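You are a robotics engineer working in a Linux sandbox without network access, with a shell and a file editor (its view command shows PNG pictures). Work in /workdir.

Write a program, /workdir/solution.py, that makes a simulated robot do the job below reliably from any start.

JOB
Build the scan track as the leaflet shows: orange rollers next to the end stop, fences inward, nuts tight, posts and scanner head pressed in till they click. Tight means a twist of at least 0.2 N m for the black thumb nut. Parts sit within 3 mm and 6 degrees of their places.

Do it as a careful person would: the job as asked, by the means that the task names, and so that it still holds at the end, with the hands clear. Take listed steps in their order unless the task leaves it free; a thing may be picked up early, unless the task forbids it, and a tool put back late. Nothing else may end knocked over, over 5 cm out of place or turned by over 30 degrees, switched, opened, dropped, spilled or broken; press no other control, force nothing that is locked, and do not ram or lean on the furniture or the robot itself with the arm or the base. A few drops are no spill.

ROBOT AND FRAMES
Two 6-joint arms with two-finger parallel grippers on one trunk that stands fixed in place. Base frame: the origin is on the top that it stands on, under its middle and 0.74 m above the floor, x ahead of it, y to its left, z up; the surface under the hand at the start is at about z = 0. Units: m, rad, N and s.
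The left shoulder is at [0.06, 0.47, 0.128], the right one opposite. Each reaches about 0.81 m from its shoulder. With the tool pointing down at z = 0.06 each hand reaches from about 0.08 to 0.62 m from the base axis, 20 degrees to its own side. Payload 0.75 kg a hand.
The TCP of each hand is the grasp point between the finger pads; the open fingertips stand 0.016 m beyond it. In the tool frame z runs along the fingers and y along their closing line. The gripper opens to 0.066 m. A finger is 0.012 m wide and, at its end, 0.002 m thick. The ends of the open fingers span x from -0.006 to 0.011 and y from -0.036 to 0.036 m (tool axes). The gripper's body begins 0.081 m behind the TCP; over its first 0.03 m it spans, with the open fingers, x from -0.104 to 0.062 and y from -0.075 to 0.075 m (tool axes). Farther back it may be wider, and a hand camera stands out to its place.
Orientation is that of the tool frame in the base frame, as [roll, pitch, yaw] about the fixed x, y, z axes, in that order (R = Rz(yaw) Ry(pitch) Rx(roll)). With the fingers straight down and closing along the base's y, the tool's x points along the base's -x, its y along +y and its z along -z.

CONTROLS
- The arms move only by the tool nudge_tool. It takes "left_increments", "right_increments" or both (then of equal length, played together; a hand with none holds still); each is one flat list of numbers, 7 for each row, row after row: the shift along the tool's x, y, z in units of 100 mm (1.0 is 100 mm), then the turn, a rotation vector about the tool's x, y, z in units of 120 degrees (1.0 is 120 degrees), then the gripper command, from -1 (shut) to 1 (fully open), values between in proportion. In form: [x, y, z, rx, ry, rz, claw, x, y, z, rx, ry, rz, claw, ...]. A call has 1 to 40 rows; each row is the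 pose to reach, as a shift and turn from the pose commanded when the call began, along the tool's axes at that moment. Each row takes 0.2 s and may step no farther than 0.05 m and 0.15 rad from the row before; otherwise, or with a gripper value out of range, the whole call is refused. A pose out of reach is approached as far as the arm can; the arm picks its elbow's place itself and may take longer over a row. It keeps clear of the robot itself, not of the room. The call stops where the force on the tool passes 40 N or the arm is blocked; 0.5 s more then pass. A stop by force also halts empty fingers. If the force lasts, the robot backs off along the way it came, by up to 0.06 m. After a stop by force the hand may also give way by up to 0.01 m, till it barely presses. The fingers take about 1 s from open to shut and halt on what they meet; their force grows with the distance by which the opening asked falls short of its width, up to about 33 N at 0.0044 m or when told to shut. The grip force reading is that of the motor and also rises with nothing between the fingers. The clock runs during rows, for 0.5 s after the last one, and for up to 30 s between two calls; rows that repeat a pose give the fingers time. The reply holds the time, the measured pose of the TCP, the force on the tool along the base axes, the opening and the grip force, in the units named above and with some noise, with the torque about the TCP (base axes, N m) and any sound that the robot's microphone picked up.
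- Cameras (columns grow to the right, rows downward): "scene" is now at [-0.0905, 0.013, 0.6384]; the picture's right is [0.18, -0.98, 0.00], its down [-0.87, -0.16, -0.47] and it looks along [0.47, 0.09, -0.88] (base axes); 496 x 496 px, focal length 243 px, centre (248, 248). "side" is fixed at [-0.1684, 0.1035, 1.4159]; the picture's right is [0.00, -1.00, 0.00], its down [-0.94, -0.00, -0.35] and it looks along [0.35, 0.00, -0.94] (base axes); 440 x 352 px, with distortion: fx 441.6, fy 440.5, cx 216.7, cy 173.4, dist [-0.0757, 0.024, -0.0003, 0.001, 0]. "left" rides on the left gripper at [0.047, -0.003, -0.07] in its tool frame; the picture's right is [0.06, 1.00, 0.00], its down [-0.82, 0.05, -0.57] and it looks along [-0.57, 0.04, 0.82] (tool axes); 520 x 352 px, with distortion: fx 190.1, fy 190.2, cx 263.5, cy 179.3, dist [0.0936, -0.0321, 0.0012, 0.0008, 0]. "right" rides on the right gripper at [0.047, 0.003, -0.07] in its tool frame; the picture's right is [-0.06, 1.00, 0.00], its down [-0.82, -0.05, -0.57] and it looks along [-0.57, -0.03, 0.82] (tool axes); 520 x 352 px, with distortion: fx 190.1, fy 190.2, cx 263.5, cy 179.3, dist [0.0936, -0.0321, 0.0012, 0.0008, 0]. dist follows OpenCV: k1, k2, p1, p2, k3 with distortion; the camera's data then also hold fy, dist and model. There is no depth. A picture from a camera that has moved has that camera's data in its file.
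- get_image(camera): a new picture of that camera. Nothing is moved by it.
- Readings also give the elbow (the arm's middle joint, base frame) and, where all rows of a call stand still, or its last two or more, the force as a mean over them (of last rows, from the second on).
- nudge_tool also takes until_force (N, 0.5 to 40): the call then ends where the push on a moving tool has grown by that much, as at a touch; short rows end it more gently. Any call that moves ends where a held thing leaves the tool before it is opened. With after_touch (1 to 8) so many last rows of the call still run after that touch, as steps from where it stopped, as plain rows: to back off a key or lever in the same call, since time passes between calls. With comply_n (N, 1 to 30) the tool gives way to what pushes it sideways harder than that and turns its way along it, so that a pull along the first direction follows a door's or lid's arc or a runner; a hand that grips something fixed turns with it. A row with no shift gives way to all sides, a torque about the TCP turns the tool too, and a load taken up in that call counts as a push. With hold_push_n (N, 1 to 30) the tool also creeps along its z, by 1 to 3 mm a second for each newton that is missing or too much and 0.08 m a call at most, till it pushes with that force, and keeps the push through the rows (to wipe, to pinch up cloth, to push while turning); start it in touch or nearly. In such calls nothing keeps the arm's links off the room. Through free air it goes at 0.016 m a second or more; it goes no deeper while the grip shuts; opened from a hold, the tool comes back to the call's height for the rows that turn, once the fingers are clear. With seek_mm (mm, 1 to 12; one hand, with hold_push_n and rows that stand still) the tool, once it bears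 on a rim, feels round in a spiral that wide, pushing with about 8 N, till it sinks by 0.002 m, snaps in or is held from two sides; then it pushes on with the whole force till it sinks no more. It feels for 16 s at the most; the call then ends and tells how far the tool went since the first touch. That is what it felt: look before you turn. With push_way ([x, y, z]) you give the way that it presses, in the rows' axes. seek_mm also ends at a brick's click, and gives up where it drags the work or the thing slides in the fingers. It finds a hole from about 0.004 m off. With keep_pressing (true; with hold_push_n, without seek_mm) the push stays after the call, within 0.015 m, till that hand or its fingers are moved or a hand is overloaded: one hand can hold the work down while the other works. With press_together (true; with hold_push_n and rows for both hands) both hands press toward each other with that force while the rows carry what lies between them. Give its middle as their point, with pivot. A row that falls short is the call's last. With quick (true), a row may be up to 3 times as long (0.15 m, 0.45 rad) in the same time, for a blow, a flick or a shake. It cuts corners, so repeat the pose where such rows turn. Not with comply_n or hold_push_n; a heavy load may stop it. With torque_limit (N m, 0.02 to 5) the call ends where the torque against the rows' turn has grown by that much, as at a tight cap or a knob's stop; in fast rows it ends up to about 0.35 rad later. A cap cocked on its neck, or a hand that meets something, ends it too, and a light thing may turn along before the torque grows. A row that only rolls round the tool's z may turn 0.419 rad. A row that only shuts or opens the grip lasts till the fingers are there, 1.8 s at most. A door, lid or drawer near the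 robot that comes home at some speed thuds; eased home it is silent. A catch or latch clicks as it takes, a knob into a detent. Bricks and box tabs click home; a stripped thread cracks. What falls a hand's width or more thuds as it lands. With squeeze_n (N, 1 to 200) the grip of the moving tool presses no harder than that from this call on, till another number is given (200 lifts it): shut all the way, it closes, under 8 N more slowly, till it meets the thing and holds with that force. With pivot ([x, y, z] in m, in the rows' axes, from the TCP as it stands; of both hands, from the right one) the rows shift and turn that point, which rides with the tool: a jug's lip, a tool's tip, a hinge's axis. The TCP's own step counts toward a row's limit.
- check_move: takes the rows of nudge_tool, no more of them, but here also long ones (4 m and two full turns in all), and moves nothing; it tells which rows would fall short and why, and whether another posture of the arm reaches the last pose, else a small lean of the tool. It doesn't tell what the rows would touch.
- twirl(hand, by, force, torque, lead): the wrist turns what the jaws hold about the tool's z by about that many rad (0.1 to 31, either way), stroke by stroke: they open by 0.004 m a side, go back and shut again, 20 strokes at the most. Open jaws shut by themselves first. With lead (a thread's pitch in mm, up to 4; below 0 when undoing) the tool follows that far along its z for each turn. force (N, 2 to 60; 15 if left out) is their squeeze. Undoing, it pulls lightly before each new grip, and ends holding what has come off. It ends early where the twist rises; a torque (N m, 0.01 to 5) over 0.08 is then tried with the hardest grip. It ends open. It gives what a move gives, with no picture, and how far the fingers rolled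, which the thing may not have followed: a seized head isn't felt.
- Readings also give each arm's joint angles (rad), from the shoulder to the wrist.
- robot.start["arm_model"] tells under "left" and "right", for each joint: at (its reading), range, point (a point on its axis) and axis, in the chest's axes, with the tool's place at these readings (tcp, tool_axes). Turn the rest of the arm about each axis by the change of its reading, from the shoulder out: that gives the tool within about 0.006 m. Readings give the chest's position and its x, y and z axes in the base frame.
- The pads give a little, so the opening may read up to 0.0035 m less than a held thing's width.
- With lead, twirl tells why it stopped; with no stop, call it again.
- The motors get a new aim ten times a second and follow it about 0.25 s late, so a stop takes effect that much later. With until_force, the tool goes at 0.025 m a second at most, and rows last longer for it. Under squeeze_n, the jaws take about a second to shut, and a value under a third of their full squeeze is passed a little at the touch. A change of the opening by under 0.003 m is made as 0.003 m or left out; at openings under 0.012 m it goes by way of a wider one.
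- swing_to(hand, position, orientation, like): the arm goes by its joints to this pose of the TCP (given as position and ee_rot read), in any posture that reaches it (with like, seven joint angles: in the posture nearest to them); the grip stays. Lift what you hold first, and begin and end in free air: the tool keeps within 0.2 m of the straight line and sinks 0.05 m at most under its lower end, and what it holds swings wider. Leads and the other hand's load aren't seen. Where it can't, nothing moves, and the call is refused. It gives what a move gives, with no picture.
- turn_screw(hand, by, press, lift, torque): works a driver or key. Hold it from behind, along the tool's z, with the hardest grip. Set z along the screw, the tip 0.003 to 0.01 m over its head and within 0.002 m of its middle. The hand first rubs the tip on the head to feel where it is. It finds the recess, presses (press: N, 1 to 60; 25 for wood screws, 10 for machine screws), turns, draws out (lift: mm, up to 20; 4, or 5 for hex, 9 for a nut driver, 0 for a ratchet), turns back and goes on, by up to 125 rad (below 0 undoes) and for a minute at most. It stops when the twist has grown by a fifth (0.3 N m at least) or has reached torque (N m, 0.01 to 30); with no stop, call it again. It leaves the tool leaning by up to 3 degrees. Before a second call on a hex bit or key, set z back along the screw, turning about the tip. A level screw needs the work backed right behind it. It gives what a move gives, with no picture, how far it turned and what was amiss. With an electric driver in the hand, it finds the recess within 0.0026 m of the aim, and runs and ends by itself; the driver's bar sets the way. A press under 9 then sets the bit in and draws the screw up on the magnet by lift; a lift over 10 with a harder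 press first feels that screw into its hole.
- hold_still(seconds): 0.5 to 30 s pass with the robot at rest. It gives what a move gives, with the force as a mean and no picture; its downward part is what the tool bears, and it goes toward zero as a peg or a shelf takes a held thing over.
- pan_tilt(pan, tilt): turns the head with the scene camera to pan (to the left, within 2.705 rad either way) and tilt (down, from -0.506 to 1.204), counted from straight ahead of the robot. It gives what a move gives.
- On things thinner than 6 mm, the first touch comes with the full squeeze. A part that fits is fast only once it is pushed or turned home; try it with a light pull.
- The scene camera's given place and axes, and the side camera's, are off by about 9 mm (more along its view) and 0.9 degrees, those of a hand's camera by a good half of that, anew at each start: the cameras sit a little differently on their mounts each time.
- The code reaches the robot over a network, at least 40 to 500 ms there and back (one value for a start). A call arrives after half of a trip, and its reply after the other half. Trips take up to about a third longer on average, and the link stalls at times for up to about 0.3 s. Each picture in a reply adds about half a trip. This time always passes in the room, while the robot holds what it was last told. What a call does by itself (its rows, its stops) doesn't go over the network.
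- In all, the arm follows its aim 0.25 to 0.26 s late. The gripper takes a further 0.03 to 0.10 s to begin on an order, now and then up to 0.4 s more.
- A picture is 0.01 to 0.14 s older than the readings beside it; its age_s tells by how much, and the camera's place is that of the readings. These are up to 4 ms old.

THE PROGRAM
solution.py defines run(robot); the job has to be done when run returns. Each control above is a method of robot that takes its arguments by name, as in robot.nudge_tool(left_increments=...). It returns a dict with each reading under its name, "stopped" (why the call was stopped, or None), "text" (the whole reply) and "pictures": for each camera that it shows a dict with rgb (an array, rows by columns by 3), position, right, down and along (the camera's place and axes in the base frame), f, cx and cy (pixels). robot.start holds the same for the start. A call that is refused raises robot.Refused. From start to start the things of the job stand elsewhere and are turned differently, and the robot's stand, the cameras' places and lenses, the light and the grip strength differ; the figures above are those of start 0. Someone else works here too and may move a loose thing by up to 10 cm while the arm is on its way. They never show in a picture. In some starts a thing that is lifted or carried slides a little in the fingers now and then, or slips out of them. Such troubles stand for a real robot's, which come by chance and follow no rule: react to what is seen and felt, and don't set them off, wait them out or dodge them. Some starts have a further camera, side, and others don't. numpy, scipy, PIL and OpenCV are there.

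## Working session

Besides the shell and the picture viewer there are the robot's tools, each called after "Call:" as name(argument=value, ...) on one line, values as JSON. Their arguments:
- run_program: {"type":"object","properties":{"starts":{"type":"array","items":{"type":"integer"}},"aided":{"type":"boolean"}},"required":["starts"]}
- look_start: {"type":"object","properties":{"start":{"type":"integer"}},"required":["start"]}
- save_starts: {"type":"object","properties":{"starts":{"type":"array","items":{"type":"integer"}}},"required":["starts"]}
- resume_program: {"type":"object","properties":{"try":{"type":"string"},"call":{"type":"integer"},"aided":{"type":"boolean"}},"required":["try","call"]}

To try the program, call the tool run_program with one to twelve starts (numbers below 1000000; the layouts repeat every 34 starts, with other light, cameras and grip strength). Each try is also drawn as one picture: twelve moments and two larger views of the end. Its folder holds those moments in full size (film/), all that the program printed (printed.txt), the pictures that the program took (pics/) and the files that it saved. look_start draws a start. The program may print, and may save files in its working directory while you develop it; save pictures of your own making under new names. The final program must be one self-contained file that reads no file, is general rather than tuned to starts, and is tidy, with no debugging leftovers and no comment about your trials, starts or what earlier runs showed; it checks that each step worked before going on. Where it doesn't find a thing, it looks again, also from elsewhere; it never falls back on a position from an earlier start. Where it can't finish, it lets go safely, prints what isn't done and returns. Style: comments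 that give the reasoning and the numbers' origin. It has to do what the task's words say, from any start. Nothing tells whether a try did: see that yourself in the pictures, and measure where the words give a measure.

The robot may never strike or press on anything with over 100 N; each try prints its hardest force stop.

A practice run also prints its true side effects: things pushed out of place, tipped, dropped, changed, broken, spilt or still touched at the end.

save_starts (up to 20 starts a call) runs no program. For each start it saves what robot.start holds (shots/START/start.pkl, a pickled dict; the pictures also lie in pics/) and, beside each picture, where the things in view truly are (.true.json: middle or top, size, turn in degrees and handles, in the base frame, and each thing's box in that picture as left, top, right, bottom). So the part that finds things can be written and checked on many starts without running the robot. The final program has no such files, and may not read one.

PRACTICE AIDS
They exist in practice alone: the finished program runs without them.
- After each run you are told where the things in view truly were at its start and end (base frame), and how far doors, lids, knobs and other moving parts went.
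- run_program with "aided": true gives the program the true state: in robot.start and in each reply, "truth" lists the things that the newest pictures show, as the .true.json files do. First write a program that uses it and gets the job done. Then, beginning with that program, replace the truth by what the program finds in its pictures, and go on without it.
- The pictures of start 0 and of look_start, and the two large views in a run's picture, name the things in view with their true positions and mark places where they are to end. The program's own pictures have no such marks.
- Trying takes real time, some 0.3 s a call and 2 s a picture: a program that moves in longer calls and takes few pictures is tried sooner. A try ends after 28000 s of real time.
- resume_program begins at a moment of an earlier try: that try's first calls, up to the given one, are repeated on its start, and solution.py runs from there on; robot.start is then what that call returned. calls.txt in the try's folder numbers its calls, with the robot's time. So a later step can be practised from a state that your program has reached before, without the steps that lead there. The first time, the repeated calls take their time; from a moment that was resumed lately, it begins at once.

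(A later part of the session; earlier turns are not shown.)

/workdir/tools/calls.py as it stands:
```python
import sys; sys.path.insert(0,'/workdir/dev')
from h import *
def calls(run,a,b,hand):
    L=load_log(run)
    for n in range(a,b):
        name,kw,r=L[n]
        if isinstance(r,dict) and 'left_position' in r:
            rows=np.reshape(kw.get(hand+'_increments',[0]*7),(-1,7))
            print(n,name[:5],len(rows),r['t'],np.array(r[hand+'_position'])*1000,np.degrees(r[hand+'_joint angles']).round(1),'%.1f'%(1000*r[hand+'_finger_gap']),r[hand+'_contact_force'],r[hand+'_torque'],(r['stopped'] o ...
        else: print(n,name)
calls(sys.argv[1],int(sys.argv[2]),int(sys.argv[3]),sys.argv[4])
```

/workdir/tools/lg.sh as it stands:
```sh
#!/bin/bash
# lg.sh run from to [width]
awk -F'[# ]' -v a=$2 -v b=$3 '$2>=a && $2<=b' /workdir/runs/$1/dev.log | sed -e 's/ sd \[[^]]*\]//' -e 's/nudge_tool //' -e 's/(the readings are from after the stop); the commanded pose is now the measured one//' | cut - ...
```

View /workdir/runs/025_start186/film.png

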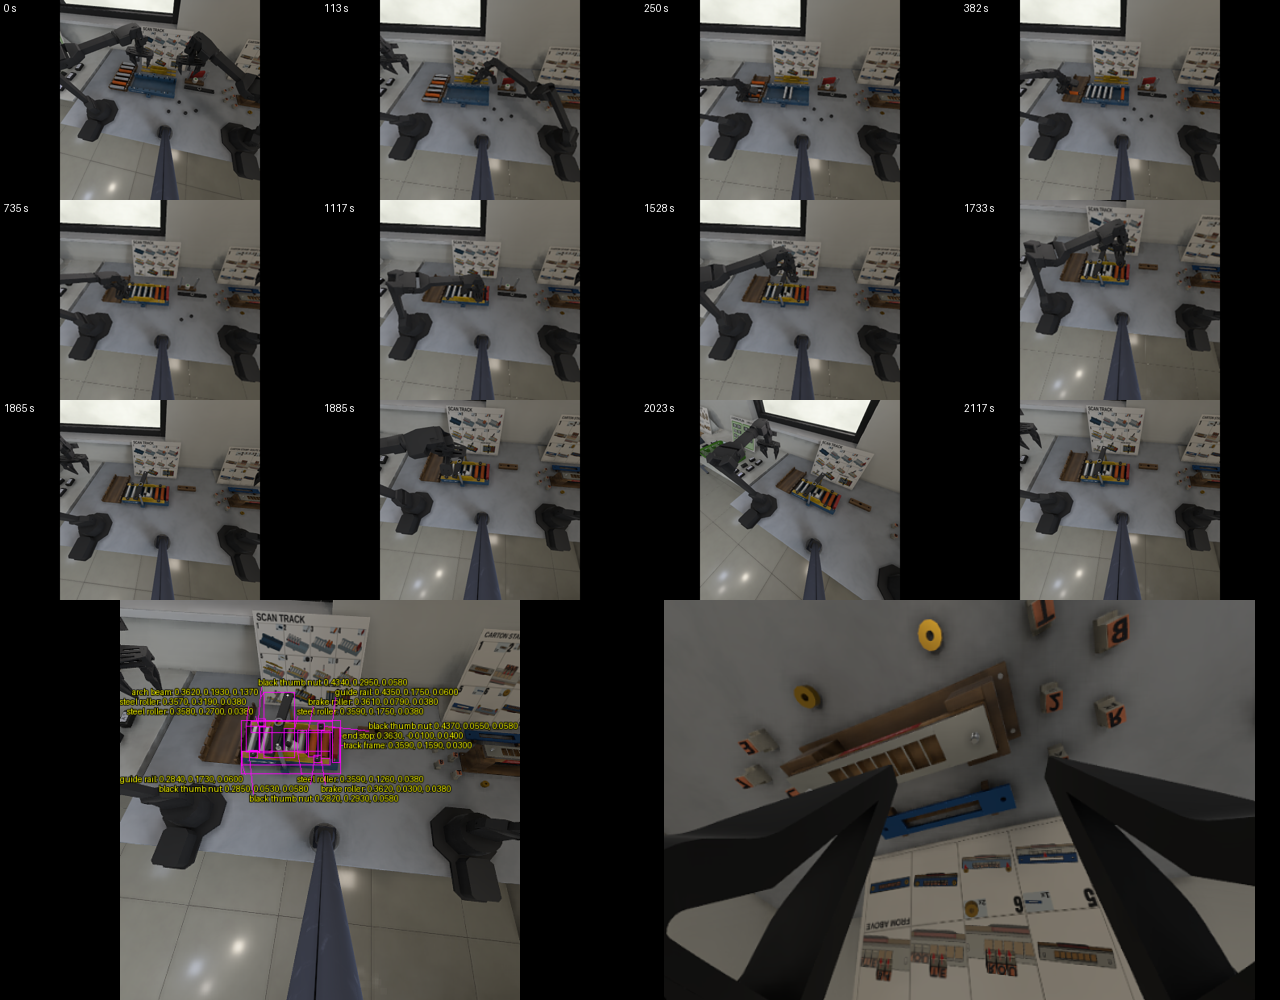

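```bash
cd /workdir && tools/lg.sh 025_start186 853 912 190; echo; python3 tools/calls.py 025_start186 868 900 right | cut -c1-200
```

```text
#853   fit frame (359.7 158.2 4.4|yaw -89.4 tilt 0.1) moved [0.6 -0.4 -0.3|0.0 -0.0 0.1] score 0.48 [0.48 0.59 0.49] col 0.10
#853   fit beam (359.3 174.2 146.6|yaw 0.5 tilt 0.2) moved [-0.4 0.9 0.3|-0.0 -0.2 -0.1] score 0.57 [0.57 0.66 0.53] col 0.17
#853   misfit 1.0 0.6
#853 RESULT beam [-0.4 0.9 0.3|-0.0 -0.2 -0.1]
#853 CHECKPOINT scanner head real 2013 s
#853 PLAN scanner head right cost 16.6 final True (465.8 -181.2 41.2|yaw -30.7 tilt 130.3) (358.5 169.0 186.7|yaw 75.6 tilt 130.1)
#856   fit stand (467.8 -182.5 -0.3|yaw -0.3 tilt 0.2) moved [-2.3 -0.6 -0.8|0.1 0.0 -0.1] score 0.44 [0.44 0.53 0.51] col 0.60
#856   fit scanner head (468.0 -182.7 18.6|yaw -0.3 tilt 0.6) moved [0.4 1.3 0.1|-0.5 0.6 0.0] score 0.58 [0.58 0.62 0.59] col 0.86
#858   fit stand (467.9 -182.4 -0.2|yaw -0.2 tilt 0.2) moved [0.2 0.1 0.1|0.1 0.0 0.1] score 0.37 [0.37 0.59 0.55] col 0.48
#858   fit scanner head (468.1 -182.7 18.8|yaw -0.2 tilt 0.5) moved [-0.0 -0.1 0.0|-0.3 -0.1 0.0] score 0.55 [0.55 0.61 0.59] col 0.84
#860   pick 24 [ 0.15 -0.44 -1.14] [0.7 1.2 0.9]
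#863   pick 10 [-1.12  0.65 -2.91] [ 0.8 -0.5  1.2]
#864   pick 0 [ 0.35 -0.8   0.62] [0.3 0.7 0.7]
#865   closed 40.3 29.0 [-0.1 1.2 1.3|-0.1 0.1 0.0] [-0.45 -0.05  1.46]
#866   lifted 40.3 [-0.2 -0.7 -3.1]
#869   fit frame (359.3 157.6 4.2|yaw -89.3 tilt 0.1) moved [0.6 -0.4 -0.1|-0.0 -0.0 0.1] score 0.42 [0.51 0.42 0.59] col 0.02
#869   fit beam (358.9 173.5 146.2|yaw 0.7 tilt 0.2) moved [-0.3 0.7 0.0|0.2 0.1 -0.1] score 0.47 [0.69 0.47 0.67] col -0.02
#869   fit scanner head (363.2 172.3 182.4|yaw -104.9 tilt 2.0) moved [0.1 0.4 1.9|-0.4 0.1 0.0] score 0.55 [0.61 0.55 0.62] col 0.74
#870   down 25.0 [-0.37 -1.01 14.26] [5.  8.4 1.8]
#872   down 20.0 [ 0.47 -0.31 21.67] [-0.3 -0.3 -1.5]
#873   down 16.0 [ 0.83  0.23 16.73] [4.6 8.  1. ]
#874   down 12.0 [ 0.76  0.2  11.71] [5.9 8.5 0.9]
#875   down 8.0 [ 0.56  0.35 11.22] [3.9 7.  0.6]
#876   down 4.0 [ 0.45  0.39 11.25] [4.9 6.6 3.7]
#877   down 0.0 [ 1.05  0.93 11.08] [-1.2 -4.2  7. ]
#879   fit beam (359.4 172.5 148.4|yaw 0.3 tilt 0.5) moved [0.5 -1.0 -1.8|0.3 0.1 -0.4] score 0.44 [0.49 0.44 0.51] col -0.03
#879   wedged? 2.2 of -1.3
#881   fit frame (359.4 157.9 4.3|yaw -89.2 tilt 0.1) moved [-0.3 0.0 0.1|-0.0 0.0 0.1] score 0.43 [0.65 0.43 0.63] col 0.03
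#881   fit beam (363.9 173.2 151.8|yaw 0.8 tilt 0.4) moved [4.9 -0.7 5.6|0.1 -0.5 0.1] score 0.35 [0.48 0.35 0.49] col -0.03
#881   fit scanner head (358.6 172.6 185.0|yaw -104.5 tilt 3.1) moved [0.6 -0.0 0.2|-0.1 -1.7 0.0] score 0.57 [0.6  0.57 0.62] col 0.77
#882   down 25.0 [-1.59  0.11 19.85] [4.  9.5 0.3]
#885   down 20.0 [-2.05  1.08 18.1 ] [-5.9 -7.2 -2.4]
#886   down 16.0 [-1.83  0.84 17.69] [3.7 9.2 1. ]
#887   down 12.0 [-1.78  1.24 16.17] [2.9 9.  0.5]
#888   down 8.0 [-1.92  0.32 12.71] [3.9 8.8 0.8]
#889   down 4.0 [-1.72  2.23 11.53] [-1.9 -0.2  4.2]
#890   down 0.0 [-1.79  2.87 11.15] [-3.1 -1.7  6.7]
#892   fit beam (363.6 170.4 142.9|yaw 2.4 tilt 0.4) moved [-0.4 -2.8 -12.9|0.1 0.6 1.6] score 0.20 [0.37 0.2  0.48] col 0.04
#892   wedged? -9.0 of 5.3
#894   fit frame (359.4 158.1 4.4|yaw -89.3 tilt 0.1) moved [-0.2 0.1 0.1|-0.0 0.0 -0.1] score 0.45 [0.66 0.45 0.66] col 0.04
#894   fit beam (367.5 170.2 154.2|yaw -0.2 tilt 0.8) moved [3.5 -3.2 2.2|0.2 -0.3 -1.0] score 0.23 [0.23 0.32 0.24] col 0.08
#894   fit scanner head (362.5 179.1 194.1|yaw -104.3 tilt 1.0) moved [-0.1 -0.1 -0.2|-0.1 0.1 0.0] score 0.51 [0.53 0.51 0.57] col 0.69
#895   down 25.0 [ 9.85 -2.27 28.64] [5.9 9.2 1.2]
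#898   down 20.0 [ 0.35  1.08 24.68] [6.4 8.2 1.2]
#899   down 16.0 [ 0.3   0.41 21.01] [5.  8.3 0.7]
#900   down 12.0 [-0.19  0.6  17.61] [4.5 8.3 1.3]
#901   down 8.0 [-0.99  0.29 12.76] [4.8 8.6 0.5]
#902   down 4.0 [-1.05  0.75  3.97] [0.8 2.4 0.4]
#903   down 0.0 [-0.4   0.57 -0.36] [1.6 2.4 0.2]
#904   down -4.0 [ 4.98 -2.86  0.58] [ 4.6  8.1 -0.6]
#905   down -8.0 [-0.6  -0.09 -4.81] [ 0.3  0.2 -0.1]
#906   fit frame (359.6 158.2 4.4|yaw -89.3 tilt 0.1) moved [-0.0 0.2 -0.0|-0.0 0.0 -0.1] score 0.44 [0.59 0.44 0.66] col 0.05
#906   fit beam (359.1 174.4 149.1|yaw -0.9 tilt 0.2) moved [-5.1 1.1 -2.7|0.0 0.3 -1.5] score 0.23 [0.27 0.23 0.26] col 0.08
#906   fit scanner head (361.5 174.6 165.3|yaw -104.1 tilt 0.8) moved [0.0 0.1 0.0|0.1 -0.1 -0.0] score 0.52 [0.53 0.52 0.63] col 0.77
#911   fit frame (359.5 157.5 4.5|yaw -89.6 tilt 0.1) moved [0.6 -0.1 0.1|0.0 -0.0 -0.3] score 0.33 [0.33 0.43 0.42] col 0.02
#911   fit beam (359.6 176.5 149.4|yaw -2.2 tilt 0.2) moved [-4.6 3.7 -2.6|-0.2 0.5 -2.6] score 0.21 [0.21 0.36 0.38] col 0.14
#911   fit scanner head (367.0 169.4 177.6|yaw 0.4 tilt 0.3) moved [2.9 -3.4 1.1|0.0 0.1 0.0] score 0.18 [0.18 0.22 0.26] col 0.15
#911   fit scanner head (360.3 179.4 175.7|yaw 0.4 tilt 6.6) moved [-3.7 6.7 -0.8|-6.5 -1.8 -0.1] score 0.18 [0.18 0.25 0.25] col 0.30
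#911   fit scanner head (353.7 153.7 196.4|yaw -179.4 tilt 173.6) moved [10.3 -18.9 7.6|-3.9 5.3 0.0] score 0.18 [0.18 0.29 0.28] col 0.00
#911 TROUBLE the scanner head is not where it was

868 nudge 32 1465.0 [365.  166.2 215.7] [ 60.5  47.3   0.   32.3  17.7  52.1 162.1] 40.3 [3.3, 5.3, -0.4] [0.02, -0.02, -0.06]  last [ 26.63 158.2   10.37] [-14.85  39.4  126.62]
869 get_image
870 nudge 2 1467.0 [359.5 166.5 212. ] [ 60.9  45.7   0.   36.2  18.4  49.7 161.1] 40.3 [5.0, 8.4, 1.8] [-0.08, 0.01, -0.01]  last [-3.94 -4.84  1.94] [ 0.05  0.58 -0.28]
871 nudge 2 1468.0 [360.3 165.8 214.7] [ 60.9  44.5   0.   38.5  18.6  47.4 160.5] 40.3 [4.3, 8.7, 0.8] [-0.07, 0.07, 0.02]  last [ 0.91 -0.03 -1.06] [-0.25  0.86 -0.23]
872 nudge 2 1469.0 [360.4 166.3 219.3] [ 60.9  44.4   0.   38.2  18.7  47.3 160.3] 40.3 [-0.3, -0.3, -1.5] [-0.06, 0.01, 0.01]  last [ 8.19 -0.27 -4.12] [-0.07  1.16 -0.33]
873 nudge 2 1469.9 [360.9 166.9 214.3] [ 60.9  44.5   0.   38.9  18.8  46.6 160.2] 40.3 [4.6, 8.0, 1.0] [-0.09, 0.04, 0.03]  last [-9.67  0.67  5.8 ] [-0.03 -0.78  0.32]
874 nudge 2 1470.9 [361.1 166.9 209.3] [ 60.9  44.4   0.   40.   18.9  45.7 160.1] 40.3 [5.9, 8.5, 0.9] [-0.08, 0.05, 0.02]  last [-3.22  0.43  2.39] [-0.06 -0.    0.05]
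875 nudge 2 1471.8 [361.  166.9 208.8] [ 60.9  44.1   0.   40.7  19.2  45.  159.7] 40.3 [3.9, 7.0, 0.6] [-0.06, 0.01, 0.01]  last [-3.21  0.37  2.4 ] [-0.06 -0.    0.05]
876 nudge 2 1472.8 [361.  166.7 208.8] [ 60.9  43.6   0.   41.8  19.5  44.  159.1] 40.3 [4.9, 6.6, 3.7] [-0.13, 0.05, 0.0]  last [-3.21  0.4   2.4 ] [-0.06 -0.    0.04]
877 nudge 2 1473.8 [361.8 166.9 208.6] [ 60.9  43.3   0.   42.9  19.8  42.7 158.9] 40.3 [-1.2, -4.2, 7.0] [-0.07, -0.02, -0.01]  last [-21.5    2.18  18.57] [ 0.15 -1.93  0.5 ]
878 nudge 2 1474.7 [362.  166.  207.4] [ 60.9  44.3   0.   40.4  18.8  45.6 159.9] 40.3 [-1.6, -4.3, -2.1] [0.0, -0.01, -0.01]  last [ 20.95  -0.36 -15.38] [-0.24  1.27 -0.29]
879 get_image
880 nudge 3 1476.6 [360.6 166.4 217.9] [ 60.9  46.1   0.   34.5  17.6  50.7 161.6] 40.3 [-4.0, -7.8, -4.2] [0.09, -0.01, 0.02]  last [ 5.13 -0.79 -4.59] [ 0.28 -1.43 -0.08]
881 get_image
882 nudge 3 1478.9 [363.4 166.3 222.9] [ 60.6  44.1   0.   38.6  19.5  46.3 159.3] 40.3 [4.0, 9.5, 0.3] [-0.07, 0.06, 0.0]  last [ 15.26   8.86 -17.06] [-0.78  4.07 -0.46]
883 nudge 2 1479.8 [363.4 165.5 222.5] [ 60.5  43.2   0.   40.6  20.2  44.6 158.3] 40.3 [3.6, 7.6, -0.1] [-0.08, 0.07, -0.03]  last [-1.57  1.03  0.24] [-0.08  0.35 -0.06]
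884 nudge 2 1481.0 [363.4 167.  221.8] [ 60.6  43.4   0.   40.5  20.1  44.1 158.6] 40.3 [-5.0, -4.3, -1.9] [-0.01, 0.11, -0.01]  last [-13.21   4.51  14.53] [-0.4  -1.27  0.55]
885 nudge 2 1482.0 [363.2 166.9 221.1] [ 60.7  43.5   0.   40.4  19.7  44.3 158.8] 40.3 [-5.9, -7.2, -2.4] [0.09, 0.03, -0.04]  last [-0.51  1.05 -0.98] [ 0.   -0.33 -0.08]
886 nudge 2 1482.9 [363.6 166.5 220.7] [ 60.6  43.3   0.   41.   20.1  43.9 158.5] 40.3 [3.7, 9.2, 1.0] [-0.08, 0.09, 0.01]  last [ 11.1   -0.63 -12.49] [-0.05  1.8  -0.15]
887 nudge 2 1483.9 [363.8 166.8 219.2] [ 60.6  43.2   0.   41.5  20.4  43.3 158.2] 40.3 [2.9, 9.0, 0.5] [-0.06, 0.12, -0.01]  last [-3.3   0.38  2.28] [-0.07 -0.    0.05]
888 nudge 2 1485.0 [363.9 165.8 215.7] [ 60.6  42.7   0.   43.2  20.8  42.1 157.6] 40.3 [3.9, 8.8, 0.8] [-0.02, 0.04, 0.0]  last [-3.3   0.38  2.28] [-0.07 -0.    0.04]
889 nudge 2 1485.9 [364.4 167.4 214.6] [ 60.5  42.7   0.   43.6  21.8  41.2 157. ] 40.3 [-1.9, -0.2, 4.2] [-0.13, 0.14, -0.01]  last [-23.03   2.1   18.85] [ 0.17 -2.02  0.53]
890 nudge 2 1486.9 [364.4 167.9 214.2] [ 60.5  42.8   0.   43.7  21.8  40.8 156.8] 40.3 [-3.1, -1.7, 6.7] [-0.15, 0.15, 0.04]  last [-3.81  1.58  2.28] [-0.41 -0.15 -0.42]
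891 nudge 2 1487.8 [364.6 169.5 220. ] [ 60.6  44.    0.   40.   20.9  43.7 158.3] 40.3 [-6.9, -5.9, -2.9] [0.03, 0.05, 0.04]  last [ 23.8   -4.1  -14.13] [0.7  1.62 0.27]
892 get_image
893 nudge 2 1489.6 [365.  170.3 227.3] [ 60.5  45.3   0.   36.   19.8  46.8 160. ] 40.3 [-5.4, -7.9, -3.3] [0.03, 0.03, -0.06]  last [ 6.82 -1.78 -2.09] [ 0.41 -0.53  0.3 ]
894 get_image
895 nudge 2 1491.6 [373.8 164.2 231.8] [ 59.9  44.7   0.   36.1  18.6  47.  160. ] 40.3 [5.9, 9.2, 1.2] [-0.06, 0.09, -0.01]  last [  9.48   0.77 -15.28] [-1.09  0.86 -1.38]
896 nudge 3 1492.7 [366.8 165.2 228.2] [ 60.3  43.3   0.   39.6  20.1  44.9 158.4] 40.3 [5.1, 8.1, 1.0] [-0.08, 0.03, 0.0]  last [ -2.66 -12.03   3.54] [ 1.15  0.1  -0.2 ]
897 nudge 2 1493.7 [365.2 166.6 216.4] [ 60.6  44.1   0.   39.7  19.2  45.1 159.2] 40.3 [-4.0, -7.5, -1.7] [0.04, -0.04, 0.05]  last [-20.51   0.41  18.31] [ 0.08 -2.25  0.93]
898 nudge 2 1494.7 [364.8 167.3 227.9] [ 60.6  43.6   0.   39.2  19.5  44.9 158.8] 40.3 [6.4, 8.2, 1.2] [-0.13, 0.07, 0.02]  last [ 19.75  -2.73 -18.64] [-0.06  2.19 -0.91]
899 nudge 2 1495.6 [364.9 166.7 224.2] [ 60.6  43.5   0.   40.   19.5  44.4 158.8] 40.3 [5.0, 8.3, 0.7] [-0.07, 0.02, 0.04]  last [-3.34  0.43  2.29] [-0.09 -0.01  0.16]
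```

```bash
cd /workdir && tools/lg.sh 025_start177 911 1000 170
```

```text
#911   fit frame (334.4 8.2 4.3|yaw -92.3 tilt 0.3) moved [-0.2 0.4 -0.3|-0.0 0.0 -0.1] score 0.50 [0.5  0.52 0.51] col 0.11
#911   fit beam (335.7 24.1 146.5|yaw -2.1 tilt 0.1) moved [-0.1 1.0 0.1|0.1 -0.2 0.1] score 0.66 [0.7  0.66 0.68] col 0.66
#911   misfit 1.2 0.5
#911 RESULT beam [-0.1 1.0 0.1|0.1 -0.2 0.1]
#911 CHECKPOINT scanner head real 2210 s
#911 PLAN scanner head right cost 15.5 final True (548.7 -339.1 26.8|yaw -175.5 tilt 155.3) (330.9 20.5 184.9|yaw -152.7 tilt 110.2)
#913   fit scanner head (528.7 -337.3 21.4|yaw -1.0 tilt 89.7) moved [-0.1 0.0 0.1|-0.4 -0.2 0.0] score 0.51 [0.51 0.56 0.51] col 0.50
#915   fit scanner head (528.3 -337.3 21.4|yaw -0.8 tilt 89.7) moved [0.0 -0.0 -0.4|-0.1 -0.0 0.0] score 0.48 [0.48 0.53 0.56] col 0.23
#916   pick 24 [-0.29  0.42  0.44] [ 8.8  1.  -0.9]
#917   pick 10 [-0.01  0.83 -0.42] [ 8.1  1.6 -0.1]
#918   pick 0 [ 0.74 -0.19  2.2 ] [ 6.7  0.3 -0.3]
#919   closed 40.6 31.5 [1.0 0.2 -0.7|-0.2 0.2 0.0] [ 3.8   0.49 -0.37]
#920   lifted 40.6 [ 0.   0.4 -2.7]
#923   fit frame (334.4 8.2 4.3|yaw -92.3 tilt 0.3) moved [0.0 -0.0 0.0|-0.0 -0.0 0.0] score 0.00 [0. 0. 0.] col 0.15
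#923   fit beam (336.2 24.7 146.9|yaw -2.1 tilt 0.4) moved [0.5 1.6 0.6|-0.4 -0.1 0.2] score 0.68 [0.77 0.68 0.69] col -0.02
#923   fit scanner head (337.8 23.7 203.9|yaw 27.8 tilt 1.6) moved [0.7 0.6 -0.7|0.4 -1.0 0.1] score 0.34 [0.4  0.34 0.52] col 0.24
#923   fit scanner head (337.8 23.7 203.9|yaw 27.8 tilt 1.6) moved [0.7 0.6 -0.7|0.4 -1.0 0.1] score 0.35 [0.4  0.35 0.52] col 0.24
#923   fit scanner head (337.8 23.7 203.9|yaw 27.8 tilt 1.6) moved [0.8 0.7 11.3|0.4 -1.0 0.2] score 0.34 [0.41 0.34 0.52] col 0.24
#923   fit scanner head (337.8 23.7 203.9|yaw 27.9 tilt 1.6) moved [0.8 0.9 23.3|0.4 -1.0 0.2] score 0.35 [0.4  0.35 0.52] col 0.24
#923   fit scanner head (337.8 23.7 203.9|yaw 27.9 tilt 1.6) moved [-10.5 0.6 -1.1|0.5 29.0 0.1] score 0.35 [0.41 0.35 0.53] col 0.24
#923   fit scanner head (337.8 23.7 203.9|yaw 27.8 tilt 1.6) moved [-4.9 0.6 -1.7|0.5 14.0 0.1] score 0.34 [0.4  0.34 0.52] col 0.24
#923   fit scanner head (337.8 23.7 203.8|yaw 27.8 tilt 1.2) moved [5.9 0.7 1.5|0.4 -15.5 0.2] score 0.37 [0.43 0.37 0.49] col 0.24
#923   fit scanner head (334.9 22.2 201.7|yaw 28.2 tilt 5.0) moved [8.5 0.7 1.7|-1.2 -24.9 0.3] score 0.43 [0.66 0.43 0.37] col 0.25
#924   down 25.0 [ 0.97  0.61 18.44] [-0.3  0.2  1.2]
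#925   down 20.0 [-0.83 -0.49 21.64] [ 1.2  3.5 -1.6]
#926   down 16.0 [ 0.14 -0.07 13.96] [-0.1  0.7  1.4]
#927   down 12.0 [ 0.23  0.46 10.74] [-0.7  0.7  1.4]
#928   down 8.0 [ 0.3   0.53 10.71] [-0.8  0.7  4.8]
#929   down 4.0 [ 0.53  0.77 10.68] [-1.4 -0.3  6.3]
#930   down 0.0 [ 0.83  1.05 10.61] [-1.9 -1.7  6.3]
#931   fit frame (334.4 8.2 4.3|yaw -92.3 tilt 0.3) moved [0.0 -0.0 0.0|-0.0 -0.0 0.0] score 0.00 [0. 0. 0.] col 0.15
#931   fit beam (336.8 24.8 147.0|yaw -2.3 tilt 0.1) moved [0.6 0.2 0.1|0.3 -0.2 -0.1] score 0.38 [0.38 0.62 0.5 ] col 0.23
#931   fit scanner head (337.4 25.8 175.5|yaw 28.1 tilt 0.6) moved [-0.3 -0.1 -0.4|0.4 1.3 0.0] score 0.38 [0.7  0.38 0.42] col 0.26
#931   fit scanner head (337.4 25.8 175.5|yaw 28.1 tilt 0.8) moved [-0.4 -0.1 -0.4|0.6 1.3 -0.0] score 0.38 [0.69 0.38 0.42] col 0.26
#931   fit scanner head (340.8 27.6 178.5|yaw 27.8 tilt 6.8) moved [3.7 -0.1 14.5|1.6 -5.7 -0.2] score 0.35 [0.35 0.35 0.39] col 0.25
#931   fit scanner head (352.1 29.7 147.7|yaw 27.1 tilt 6.5) moved [14.4 -3.6 -4.4|-0.0 -5.7 -1.0] score 0.25 [0.4  0.25 0.36] col 0.30
#931   fit scanner head (340.8 27.6 178.4|yaw 28.1 tilt 6.2) moved [-7.7 0.0 0.7|1.5 24.8 0.3] score 0.39 [0.41 0.39 0.4 ] col 0.25
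#931   fit scanner head (340.9 27.6 179.5|yaw 27.8 tilt 11.0) moved [-1.6 -0.1 1.9|1.8 5.0 -0.1] score 0.35 [0.35 0.35 0.37] col 0.25
#931   fit scanner head (340.8 27.6 178.3|yaw 27.7 tilt 6.1) moved [8.5 -0.2 5.3|1.0 -20.1 -0.5] score 0.39 [0.41 0.39 0.42] col 0.25
#931   fit scanner head (340.8 27.6 178.3|yaw 27.6 tilt 5.9) moved [12.5 -0.3 9.4|0.7 -34.9 -0.7] score 0.41 [0.43 0.41 0.43] col 0.25
#933   fit beam (335.8 24.6 147.2|yaw -2.2 tilt 0.1) moved [-1.0 -0.3 -3.8|0.0 -0.1 0.1] score 0.63 [0.68 0.63 0.68] col 0.04
#933   wedged? 0.2 of 10.9
#935   fit frame (334.4 8.2 4.3|yaw -92.3 tilt 0.3) moved [0.0 -0.0 0.0|-0.0 -0.0 0.0] score 0.00 [0. 0. 0.] col 0.15
#935   fit beam (335.9 24.6 147.1|yaw -2.1 tilt 0.1) moved [-0.9 -0.3 0.1|0.1 -0.0 0.1] score 0.62 [0.76 0.62 0.7 ] col -0.06
#935   fit scanner head (339.0 25.7 196.0|yaw 28.3 tilt 5.4) moved [3.6 0.1 2.7|0.2 -6.3 -0.0] score 0.39 [0.46 0.39 0.48] col 0.23
#935   fit scanner head (336.3 24.1 193.7|yaw 28.3 tilt 1.2) moved [0.5 -0.1 0.4|0.6 -1.1 -0.1] score 0.37 [0.6  0.37 0.33] col 0.24
#935   fit scanner head (339.0 25.8 196.3|yaw 28.4 tilt 6.6) moved [3.4 0.3 15.0|-0.5 -7.5 0.0] score 0.38 [0.41 0.38 0.49] col 0.24
#935   fit scanner head (345.2 28.7 166.6|yaw 28.2 tilt 15.6) moved [10.5 -0.4 -2.5|-1.0 -16.5 -0.2] score 0.10 [0.17 0.1  0.28] col 0.27
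#935   fit scanner head (339.2 25.5 196.3|yaw 28.3 tilt 6.9) moved [-7.4 -0.1 1.2|1.7 22.5 0.1] score 0.37 [0.41 0.37 0.49] col 0.24
#935   fit scanner head (339.0 25.8 196.3|yaw 28.3 tilt 6.6) moved [-1.8 0.2 1.3|-0.3 7.5 0.2] score 0.38 [0.41 0.38 0.49] col 0.24
#935   fit scanner head (339.0 25.8 196.2|yaw 28.3 tilt 6.0) moved [8.5 0.0 5.9|-0.4 -21.9 -0.3] score 0.39 [0.43 0.39 0.45] col 0.23
#935   fit scanner head (338.7 25.4 195.4|yaw 28.1 tilt 1.3) moved [12.4 -0.3 9.2|0.3 -31.4 -0.5] score 0.50 [0.72 0.5  0.39] col 0.23
#936   down 25.0 [ 0.19 -1.22 24.15] [-0.1 -0.4  0.6]
#937   down 20.0 [-0.22  0.49 19.31] [ 0.8 -0.1  1.4]
#938   down 16.0 [-0.55  0.91 15.26] [ 1.5 -0.3  1.3]
#939   down 12.0 [-0.43  0.55 11.73] [0.8 0.9 1.2]
#940   down 8.0 [-0.04  0.74 11.79] [-0.7 -0.6  4. ]
#941   down 4.0 [ 0.49  1.6  11.96] [-2.9 -1.2  7. ]
#942   down 0.0 [ 0.51  1.66 11.85] [-1.4 -1.6  7.6]
#944   fit beam (336.1 24.4 147.1|yaw -2.2 tilt 0.1) moved [0.1 -0.1 -4.0|-0.0 -0.1 -0.0] score 0.60 [0.66 0.6  0.66] col 0.10
#944   wedged? 0.0 of 9.9
#946   fit frame (334.4 8.2 4.3|yaw -92.3 tilt 0.3) moved [0.0 -0.0 0.0|-0.0 -0.0 0.0] score 0.00 [0. 0. 0.] col 0.15
#946   fit beam (335.8 24.5 147.3|yaw -2.2 tilt 0.0) moved [-0.1 -0.1 0.2|0.0 0.0 -0.0] score 0.62 [0.74 0.62 0.69] col 0.05
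#946   fit scanner head (337.5 25.4 194.6|yaw 27.6 tilt 5.5) moved [0.5 0.1 0.6|-0.1 -4.6 0.0] score 0.38 [0.47 0.38 0.51] col 0.26
#946   fit scanner head (337.5 25.4 194.6|yaw 27.7 tilt 5.6) moved [0.4 0.1 0.6|-0.2 -4.7 0.1] score 0.38 [0.46 0.38 0.51] col 0.26
#946   fit scanner head (337.4 25.5 194.8|yaw 27.9 tilt 6.9) moved [0.6 0.4 12.8|-1.1 -6.0 0.3] score 0.39 [0.42 0.39 0.49] col 0.26
#946   fit scanner head (336.0 25.7 164.2|yaw 28.1 tilt 2.5) moved [-0.8 1.0 -5.8|0.2 3.0 0.3] score 0.13 [0.26 0.13 0.33] col 0.28
#946   fit scanner head (337.4 25.5 194.8|yaw 27.6 tilt 6.8) moved [-10.8 0.3 -0.7|-1.0 24.0 0.3] score 0.39 [0.42 0.39 0.5 ] col 0.26
#946   fit scanner head (337.4 25.5 194.8|yaw 27.7 tilt 6.9) moved [-5.1 0.2 -0.7|-1.0 9.0 0.2] score 0.39 [0.42 0.39 0.49] col 0.26
#946   fit scanner head (337.4 25.5 194.7|yaw 27.8 tilt 6.0) moved [5.4 0.1 3.6|-0.9 -20.2 0.1] score 0.39 [0.45 0.39 0.45] col 0.26
#946   fit scanner head (337.1 25.0 194.0|yaw 27.6 tilt 1.3) moved [9.3 -0.1 6.8|0.1 -29.7 -0.1] score 0.48 [0.72 0.48 0.38] col 0.26
#947   down 25.0 [-0.    0.11 24.14] [-0.6 -3.2  0.4]
#949   down 20.0 [-0.25 -0.28 21.43] [ 0.9  4.6 -1.2]
#950   down 16.0 [-0.98  0.12 15.12] [-0.3  0.7  1.2]
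#951   down 12.0 [-0.57  0.7  13.05] [-0.3 -0.6  0.2]
#952   down 8.0 [-0.71  1.47 11.78] [-0.5 -0.1  2.7]
#953   down 4.0 [-0.37  1.8  11.81] [-0.6 -0.7  4.9]
#954   down 0.0 [-0.53  1.53 11.77] [-0.6  0.2  6.6]
#956   fit beam (336.1 24.6 147.0|yaw -2.2 tilt 0.1) moved [0.3 0.1 -4.3|-0.1 -0.1 -0.1] score 0.60 [0.65 0.6  0.66] col 0.16
#956   wedged? -0.3 of 9.7
#958   fit frame (334.4 8.2 4.3|yaw -92.3 tilt 0.3) moved [0.0 -0.0 0.0|-0.0 -0.0 0.0] score 0.00 [0. 0. 0.] col 0.15
#958   fit beam (335.9 24.6 147.2|yaw -2.3 tilt 0.1) moved [0.1 0.1 -0.1|-0.0 -0.0 -0.1] score 0.62 [0.71 0.62 0.68] col 0.06
#958   fit scanner head (334.3 26.8 195.0|yaw 28.9 tilt 6.1) moved [0.5 0.1 0.5|0.0 -4.6 0.0] score 0.39 [0.47 0.39 0.48] col 0.25
#958   fit scanner head (334.2 26.8 195.0|yaw 28.9 tilt 6.1) moved [0.5 0.1 0.5|-0.0 -4.7 0.0] score 0.38 [0.46 0.38 0.48] col 0.25
#958   fit scanner head (334.2 27.0 195.4|yaw 29.3 tilt 8.0) moved [0.8 0.4 12.9|-1.8 -6.3 0.4] score 0.36 [0.42 0.36 0.49] col 0.25
#958   fit scanner head (334.2 26.9 195.2|yaw 29.2 tilt 7.1) moved [1.1 0.4 24.7|-1.2 -5.5 0.3] score 0.40 [0.46 0.4  0.45] col 0.25
#958   fit scanner head (334.2 27.0 195.4|yaw 28.9 tilt 8.0) moved [-10.6 0.3 -0.8|-1.6 23.6 0.3] score 0.37 [0.42 0.37 0.49] col 0.25
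#958   fit scanner head (334.2 27.0 195.4|yaw 29.1 tilt 8.0) moved [-5.0 0.3 -0.7|-1.7 8.7 0.3] score 0.36 [0.42 0.36 0.5 ] col 0.25
#958   fit scanner head (334.2 26.8 195.0|yaw 28.9 tilt 6.1) moved [5.4 0.1 3.4|-0.0 -19.6 0.1] score 0.38 [0.47 0.38 0.48] col 0.25
#958   fit scanner head (334.2 26.8 195.0|yaw 28.9 tilt 6.1) moved [9.5 0.1 7.6|-0.0 -34.6 0.1] score 0.38 [0.46 0.38 0.48] col 0.25
#959   down 25.0 [-0.17 -0.66 25.57] [-0.6  1.5 -2.5]
#960   down 20.0 [ 0.39  0.04 20.99] [0.1 0.4 0.8]
#961   down 16.0 [ 0.41 -0.81 14.54] [-0.2 -1.3 -0.5]
#962   down 12.0 [-0.82  0.31 10.97] [-0.5 -0.8  0.7]
#963   down 8.0 [-1.85  1.4   9.35] [-1.  -0.6  3.1]
#964   down 4.0 [-1.63  1.4   8.32] [-2.3 -2.1  4.8]
#965   down 0.0 [-1.62  1.09  7.57] [-2.8 -1.4  6.9]
#966   down -4.0 [-1.51  1.35  4.42] [-3.3 -3.   6.1]
#967   fit frame (334.4 8.2 4.3|yaw -92.3 tilt 0.3) moved [0.0 -0.0 0.0|-0.0 -0.0 0.0] score 0.00 [0. 0. 0.] col 0.15
#967   fit beam (336.5 25.0 146.8|yaw -2.5 tilt 0.1) moved [0.6 0.5 -0.4|0.0 -0.0 -0.2] score 0.43 [0.43 0.71 0.54] col 0.25
#967   fit scanner head (336.8 25.7 170.8|yaw 28.2 tilt 3.5) moved [1.7 0.2 1.5|0.3 -2.4 0.1] score 0.32 [0.38 0.32 0.54] col 0.24
#967   fit scanner head (336.8 25.8 170.9|yaw 28.2 tilt 3.5) moved [1.7 0.2 1.5|0.4 -2.5 0.0] score 0.32 [0.38 0.32 0.55] col 0.24
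#967   fit scanner head (338.0 26.5 172.4|yaw 28.0 tilt 7.8) moved [3.4 0.3 15.0|1.5 -6.6 -0.1] score 0.32 [0.38 0.32 0.45] col 0.24
#967   fit scanner head (359.5 39.0 142.9|yaw 28.3 tilt 19.2) moved [27.9 1.1 -3.0|0.8 -18.2 0.3] score 0.24 [0.33 0.24 0.18] col 0.30
#967   fit scanner head (337.8 26.3 175.1|yaw 27.9 tilt 35.6) moved [-6.1 0.3 2.8|2.4 -4.6 -0.2] score 0.26 [0.28 0.26 0.19] col 0.26
#967   fit scanner head (337.3 26.3 172.0|yaw 28.3 tilt 7.3) moved [-2.6 0.4 0.8|-0.7 8.7 0.2] score 0.31 [0.38 0.31 0.39] col 0.24
#967   fit scanner head (336.8 25.8 170.9|yaw 28.1 tilt 3.5) moved [6.5 0.2 4.4|0.3 -17.4 0.1] score 0.32 [0.38 0.32 0.54] col 0.24
#967   fit scanner head (336.8 25.8 170.9|yaw 28.1 tilt 3.5) moved [10.3 0.2 8.4|0.3 -32.4 0.1] score 0.33 [0.38 0.33 0.55] col 0.24
#972   fit frame (334.4 8.2 4.3|yaw -92.3 tilt 0.3) moved [0.0 -0.0 0.0|-0.0 -0.0 0.0] score 0.00 [0. 0. 0.] col 0.15
#972   fit beam (337.7 25.6 146.9|yaw -2.5 tilt 0.2) moved [1.2 0.6 0.0|0.1 -0.1 -0.0] score 0.47 [0.47 0.64 0.55] col 0.27
#972   fit scanner head (333.5 23.8 170.2|yaw -2.5 tilt 0.4) moved [-4.1 -2.0 -1.1|0.1 -0.2 -0.0] score 0.42 [0.42 0.42 0.41] col 0.14
#972   misfit 4.5 4.9
#972 PLAN scanner head left cost 0.5 final True (332.8 24.6 194.1|yaw 117.4 tilt 170.0) (337.3 26.6 189.3|yaw 102.5 tilt 170.1)
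#975   fit frame (334.7 8.7 4.4|yaw -92.4 tilt 0.3) moved [-0.5 0.3 0.1|0.0 -0.0 -0.1] score 0.38 [0.38 0.54 0.47] col 0.03
#975   fit beam (336.0 24.5 146.3|yaw -2.1 tilt 0.3) moved [-1.9 -1.7 -0.6|0.1 0.0 0.5] score 0.53 [0.53 0.6  0.61] col 0.35
#975   fit scanner head (336.4 24.5 168.1|yaw -2.1 tilt 0.1) moved [4.5 2.0 -1.6|-0.2 0.2 -0.0] score 0.71 [0.71 0.71 0.71] col 0.92
#977   fit frame (335.0 8.8 4.5|yaw -92.4 tilt 0.3) moved [-0.1 0.3 0.0|-0.0 -0.0 -0.0] score 0.34 [0.34 0.62 0.49] col 0.04
#977   fit beam (336.0 24.3 146.1|yaw -2.1 tilt 0.4) moved [-0.3 -0.4 -0.2|0.2 -0.1 0.1] score 0.63 [0.66 0.63 0.66] col 0.20
#977   fit scanner head (336.5 24.4 168.3|yaw -2.1 tilt 0.2) moved [0.1 0.2 0.5|-0.3 0.1 -0.0] score 0.67 [0.67 0.67 0.69] col 0.81
#978   pick 24 [0.06 0.53 0.86] [ 4.1 -4.9  0.7]
#979   pick 10 [ 0.76  0.09 -0.72] [ 0.9 -0.6  2.5]
#980   pick 0 [0.2  0.29 0.12] [ 0.3 -0.5  2. ]
#981   closed 40.6 31.1 [0.6 -0.6 1.6|0.1 0.2 0.0] [-0.27  0.9   2.38]
#982   lifted 40.6 [-2.7  5.7 -4. ]
#984   fit frame (334.8 8.6 4.5|yaw -92.4 tilt 0.3) moved [0.2 -0.2 0.1|-0.0 0.0 0.0] score 0.38 [0.38 0.6  0.52] col 0.06
#984   fit beam (336.4 24.3 145.0|yaw -2.5 tilt 0.4) moved [0.6 0.2 -1.1|0.0 0.2 -0.4] score 0.08 [0.08 0.16 0.12] col 0.05
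#984   fit scanner head (332.2 24.4 198.0|yaw -76.9 tilt 0.3) moved [0.2 0.1 2.6|-0.3 -1.3 -0.0] score 0.61 [0.62 0.61 0.57] col 0.59
#985   down 25.0 [-0.52  0.32 22.44] [-0.9 -1.1 -0.3]
#986   down 20.0 [ 0.61  0.7  19.66] [ 4.  -6.2  0.5]
#987   down 16.0 [ 1.12  0.58 16.26] [ 3.  -5.6  0.1]
#988   down 12.0 [ 0.35 -0.5  12.47] [ 3.6 -4.9 -0.4]
#989   down 8.0 [ 0.98 -0.45  7.99] [ 4.4 -6.4  0.7]
#990   down 4.0 [ 0.48 -0.48  3.9 ] [ 4.7 -6.  -0.1]
#991   down 0.0 [ 0.59 -0.7   3.5 ] [ 3.9 -4.   0.3]
#992   down -4.0 [ 0.58 -0.9   0.1 ] [ 2.4 -3.1  0.1]
#993   down -8.0 [ 0.99 -1.58 -2.59] [ 3.7 -3.4  0.8]
#994   fit frame (334.8 8.7 4.6|yaw -92.4 tilt 0.3) moved [-0.1 0.1 0.0|-0.0 0.0 -0.0] score 0.35 [0.35 0.57 0.5 ] col 0.06
#994   fit beam (334.2 27.3 145.6|yaw -2.6 tilt 0.3) moved [-1.8 3.1 -0.7|-0.1 0.1 -0.6] score 0.10 [0.31 0.1  0.12] col 0.15
#994   fit scanner head (337.3 22.6 161.8|yaw -77.1 tilt 0.7) moved [-0.0 0.0 0.0|-0.0 0.0 -0.0] score 0.62 [0.62 0.63 0.59] col 0.60
#999   fit frame (334.8 8.5 4.7|yaw -92.4 tilt 0.3) moved [0.2 -0.1 0.1|-0.0 -0.0 0.0] score 0.35 [0.35 0.46 0.46] col 0.08
#999   fit beam (333.8 24.1 146.2|yaw -1.8 tilt 0.4) moved [-2.0 0.0 -0.2|0.0 0.1 0.2] score 0.11 [0.16 0.11 0.15] col 0.17
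#999   fit scanner head (334.2 23.9 170.4|yaw -2.0 tilt 0.5) moved [-1.5 -0.1 -0.5|0.0 -0.0 -0.0] score 0.15 [0.15 0.19 0.18] col 0.14
#999   fit scanner head (331.8 38.3 154.0|yaw -2.3 tilt 6.5) moved [-4.5 14.1 -17.0|-6.2 -2.6 -0.4] score 0.15 [0.15 0.31 0.28] col 0.74
#999   fit scanner head (334.5 34.3 195.7|yaw 177.9 tilt 175.3) moved [1.5 10.5 2.7|-4.2 -1.1 -0.0] score 0.17 [0.17 0.21 0.27] col 0.67
#999 TROUBLE the scanner head is not where it was
```

```bash
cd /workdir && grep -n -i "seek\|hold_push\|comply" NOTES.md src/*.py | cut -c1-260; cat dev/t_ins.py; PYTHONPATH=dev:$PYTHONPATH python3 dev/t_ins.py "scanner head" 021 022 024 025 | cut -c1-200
```

```text
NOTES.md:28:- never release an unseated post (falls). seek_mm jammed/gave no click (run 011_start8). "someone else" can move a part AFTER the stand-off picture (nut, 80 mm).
import re,sys,glob
# last 'down' line of each lowering of a kind, with what followed
kind=sys.argv[1]
for run in sorted(sum([glob.glob(f'runs/{p}*/dev.log') for p in sys.argv[2:]],[])):
    L=open(run).read().splitlines(); on=False; out=[]; seq=[]
    for l in L:
        if ' PLAN ' in l or 'SET DOWN' in l or 'CHECKPOINT' in l:
            if seq: out.append(seq[-1]); seq=[]
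            on=('PLAN '+kind) in l and 'final True' in l
            if on: out.append('| tilt %.0f:'%(180-float(re.findall(r'tilt ([\d.]+)',l)[-1])))
        if not on: continue
        m=re.search(r'down (\S+) \[(.*?)\] \[(.*?)\]',l)
        if m:
            v=[float(x) for x in m[2].split()]; f=[float(x) for x in m[3].split()]
            if float(m[1])>24 and seq: out.append(seq[-1]); seq=[]
            seq.append('%.1f(%.0fN)'%(v[2],f[2]))
        m=re.search(r'misfit (\S+) (\S+)',l)
        if m:
            if seq: out.append(seq[-1]); seq=[]
            out.append('[%s]'%m[2])
        if 'snap' in l: out.append('snap')
    print(run.split('/')[1],' '.join(out)[:230])
021_start34 | tilt 45: 13.4(11N) 5.6(10N) [5.1] [4.4]
021_start36 | tilt 10: 3.6(10N) [3.6] [2.6]
021_start41 | tilt 70: 12.2(6N) 13.7(5N) 12.2(7N) 11.6(10N) 13.7(7N) 11.7(9N) 13.8(10N) 13.9(6N) 8.6(5N) [9.7] [8.9]
021_start46 | tilt 10: 2.8(12N) [2.9] [1.0]
021_start58 
021_start6 | tilt 30: 2.5(7N) [2.6] [3.7]
021_start61 | tilt 10: 4.6(10N) [5.0] [5.0]
021_start66 | tilt 45: | tilt 50:
021_start67 | tilt 35: 9.5(7N) [9.1] [9.4]
021_start69 | tilt 35: 2.9(9N) [2.5] [2.6]
021_start84 | tilt 50: 2.6(10N) [3.0] [2.9]
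021_start99 | tilt 30: 5.4(10N) [6.2] [5.7]
022_start100 | tilt 80: 4.1(8N) [3.8] [3.8]
022_start11 | tilt 30: 8.2(3N) [7.7] [7.0]
022_start13 | tilt 15: 11.7(12N) 2.3(11N) [2.4] [2.2]
022_start15 | tilt 10: 5.2(12N) [5.7] [5.5]
022_start17 | tilt 10: 2.8(13N) [2.8] [2.6]
022_start18 | tilt 5: 2.7(14N) [2.7] [2.0]
022_start20 | tilt 20: 11.6(12N) 3.5(11N) [3.6] [3.9]
022_start21 | tilt 10: 3.5(12N) [4.2] [3.9]
022_start22 | tilt 20: 2.7(8N) [3.6] [3.8]
022_start25 | tilt 40: 2.4(7N) [2.4] [3.4]
022_start28 | tilt 5: 2.3(14N) [2.8] [2.1]
022_start29 | tilt 30: 4.2(10N) [4.7] [4.5]
024_start109 | tilt 45: 2.0(10N) [2.7] [3.2] | tilt 11: 4.7(11N) [3.5] [3.3]
024_start110 
024_start126 | tilt 50: 3.2(11N) [3.2] [3.9]
024_start128 | tilt 25: 4.4(11N) [4.6] [5.6]
024_start132 | tilt 25: 3.3(11N) [4.2] [5.6]
024_start134 | tilt 80: 8.5(6N) [7.5] [7.1]
024_start135 | tilt 35: 4.0(9N) [4.2] [3.3]
024_start136 | tilt 45: 9.3(4N) [9.9] [7.9]
024_start137 | tilt 35: 2.6(13N) [3.3] [3.7]
024_start138 | tilt 10: 10.2(12N) [10.7] 13.6(12N) 13.9(7N) 13.6(11N) 13.3(7N) 13.0(12N) 11.3(10N) 11.0(11N) 11.4(10N) 11.0(10N) 11.3(8N) 11.4(13N) 10.9(11N) 11.2(13N) 9.6(10N) [5.1] | tilt 69: | tilt
024_start152 | tilt 50: 2.0(9N) [2.0] [3.3]
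024_start155 | tilt 40: 2.4(12N) [3.0] [3.4]
025_start171 | tilt 35: | tilt 55: 3.7(10N) [4.3]
025_start172 | tilt 10: 4.3(11N) [4.9]
025_start177 | tilt 70: 10.6(6N) 11.8(8N) 11.8(7N) 4.4(6N) [4.9] | tilt 10: -2.6(1N) | tilt 20:
025_start178 | tilt 0: 2.2(13N) [0.9]
025_start179 | tilt 0: 3.2(10N) [5.7]
025_start182 | tilt 10: 3.8(11N) [4.4]
025_start186 | tilt 50: 11.1(7N) 11.2(7N)
025_start194 | tilt 50: 2.3(9N) [2.9]
025_start197 | tilt 10: 3.9(11N) [4.3]
025_start201 | tilt 30: 2.3(10N) [2.8]
025_start202 | tilt 80: | tilt 45: 4.8(12N) [4.4]
025_start203 | tilt 35: 9.8(1N) [12.0] | tilt 0: 4.1(10N) [2.7]
```

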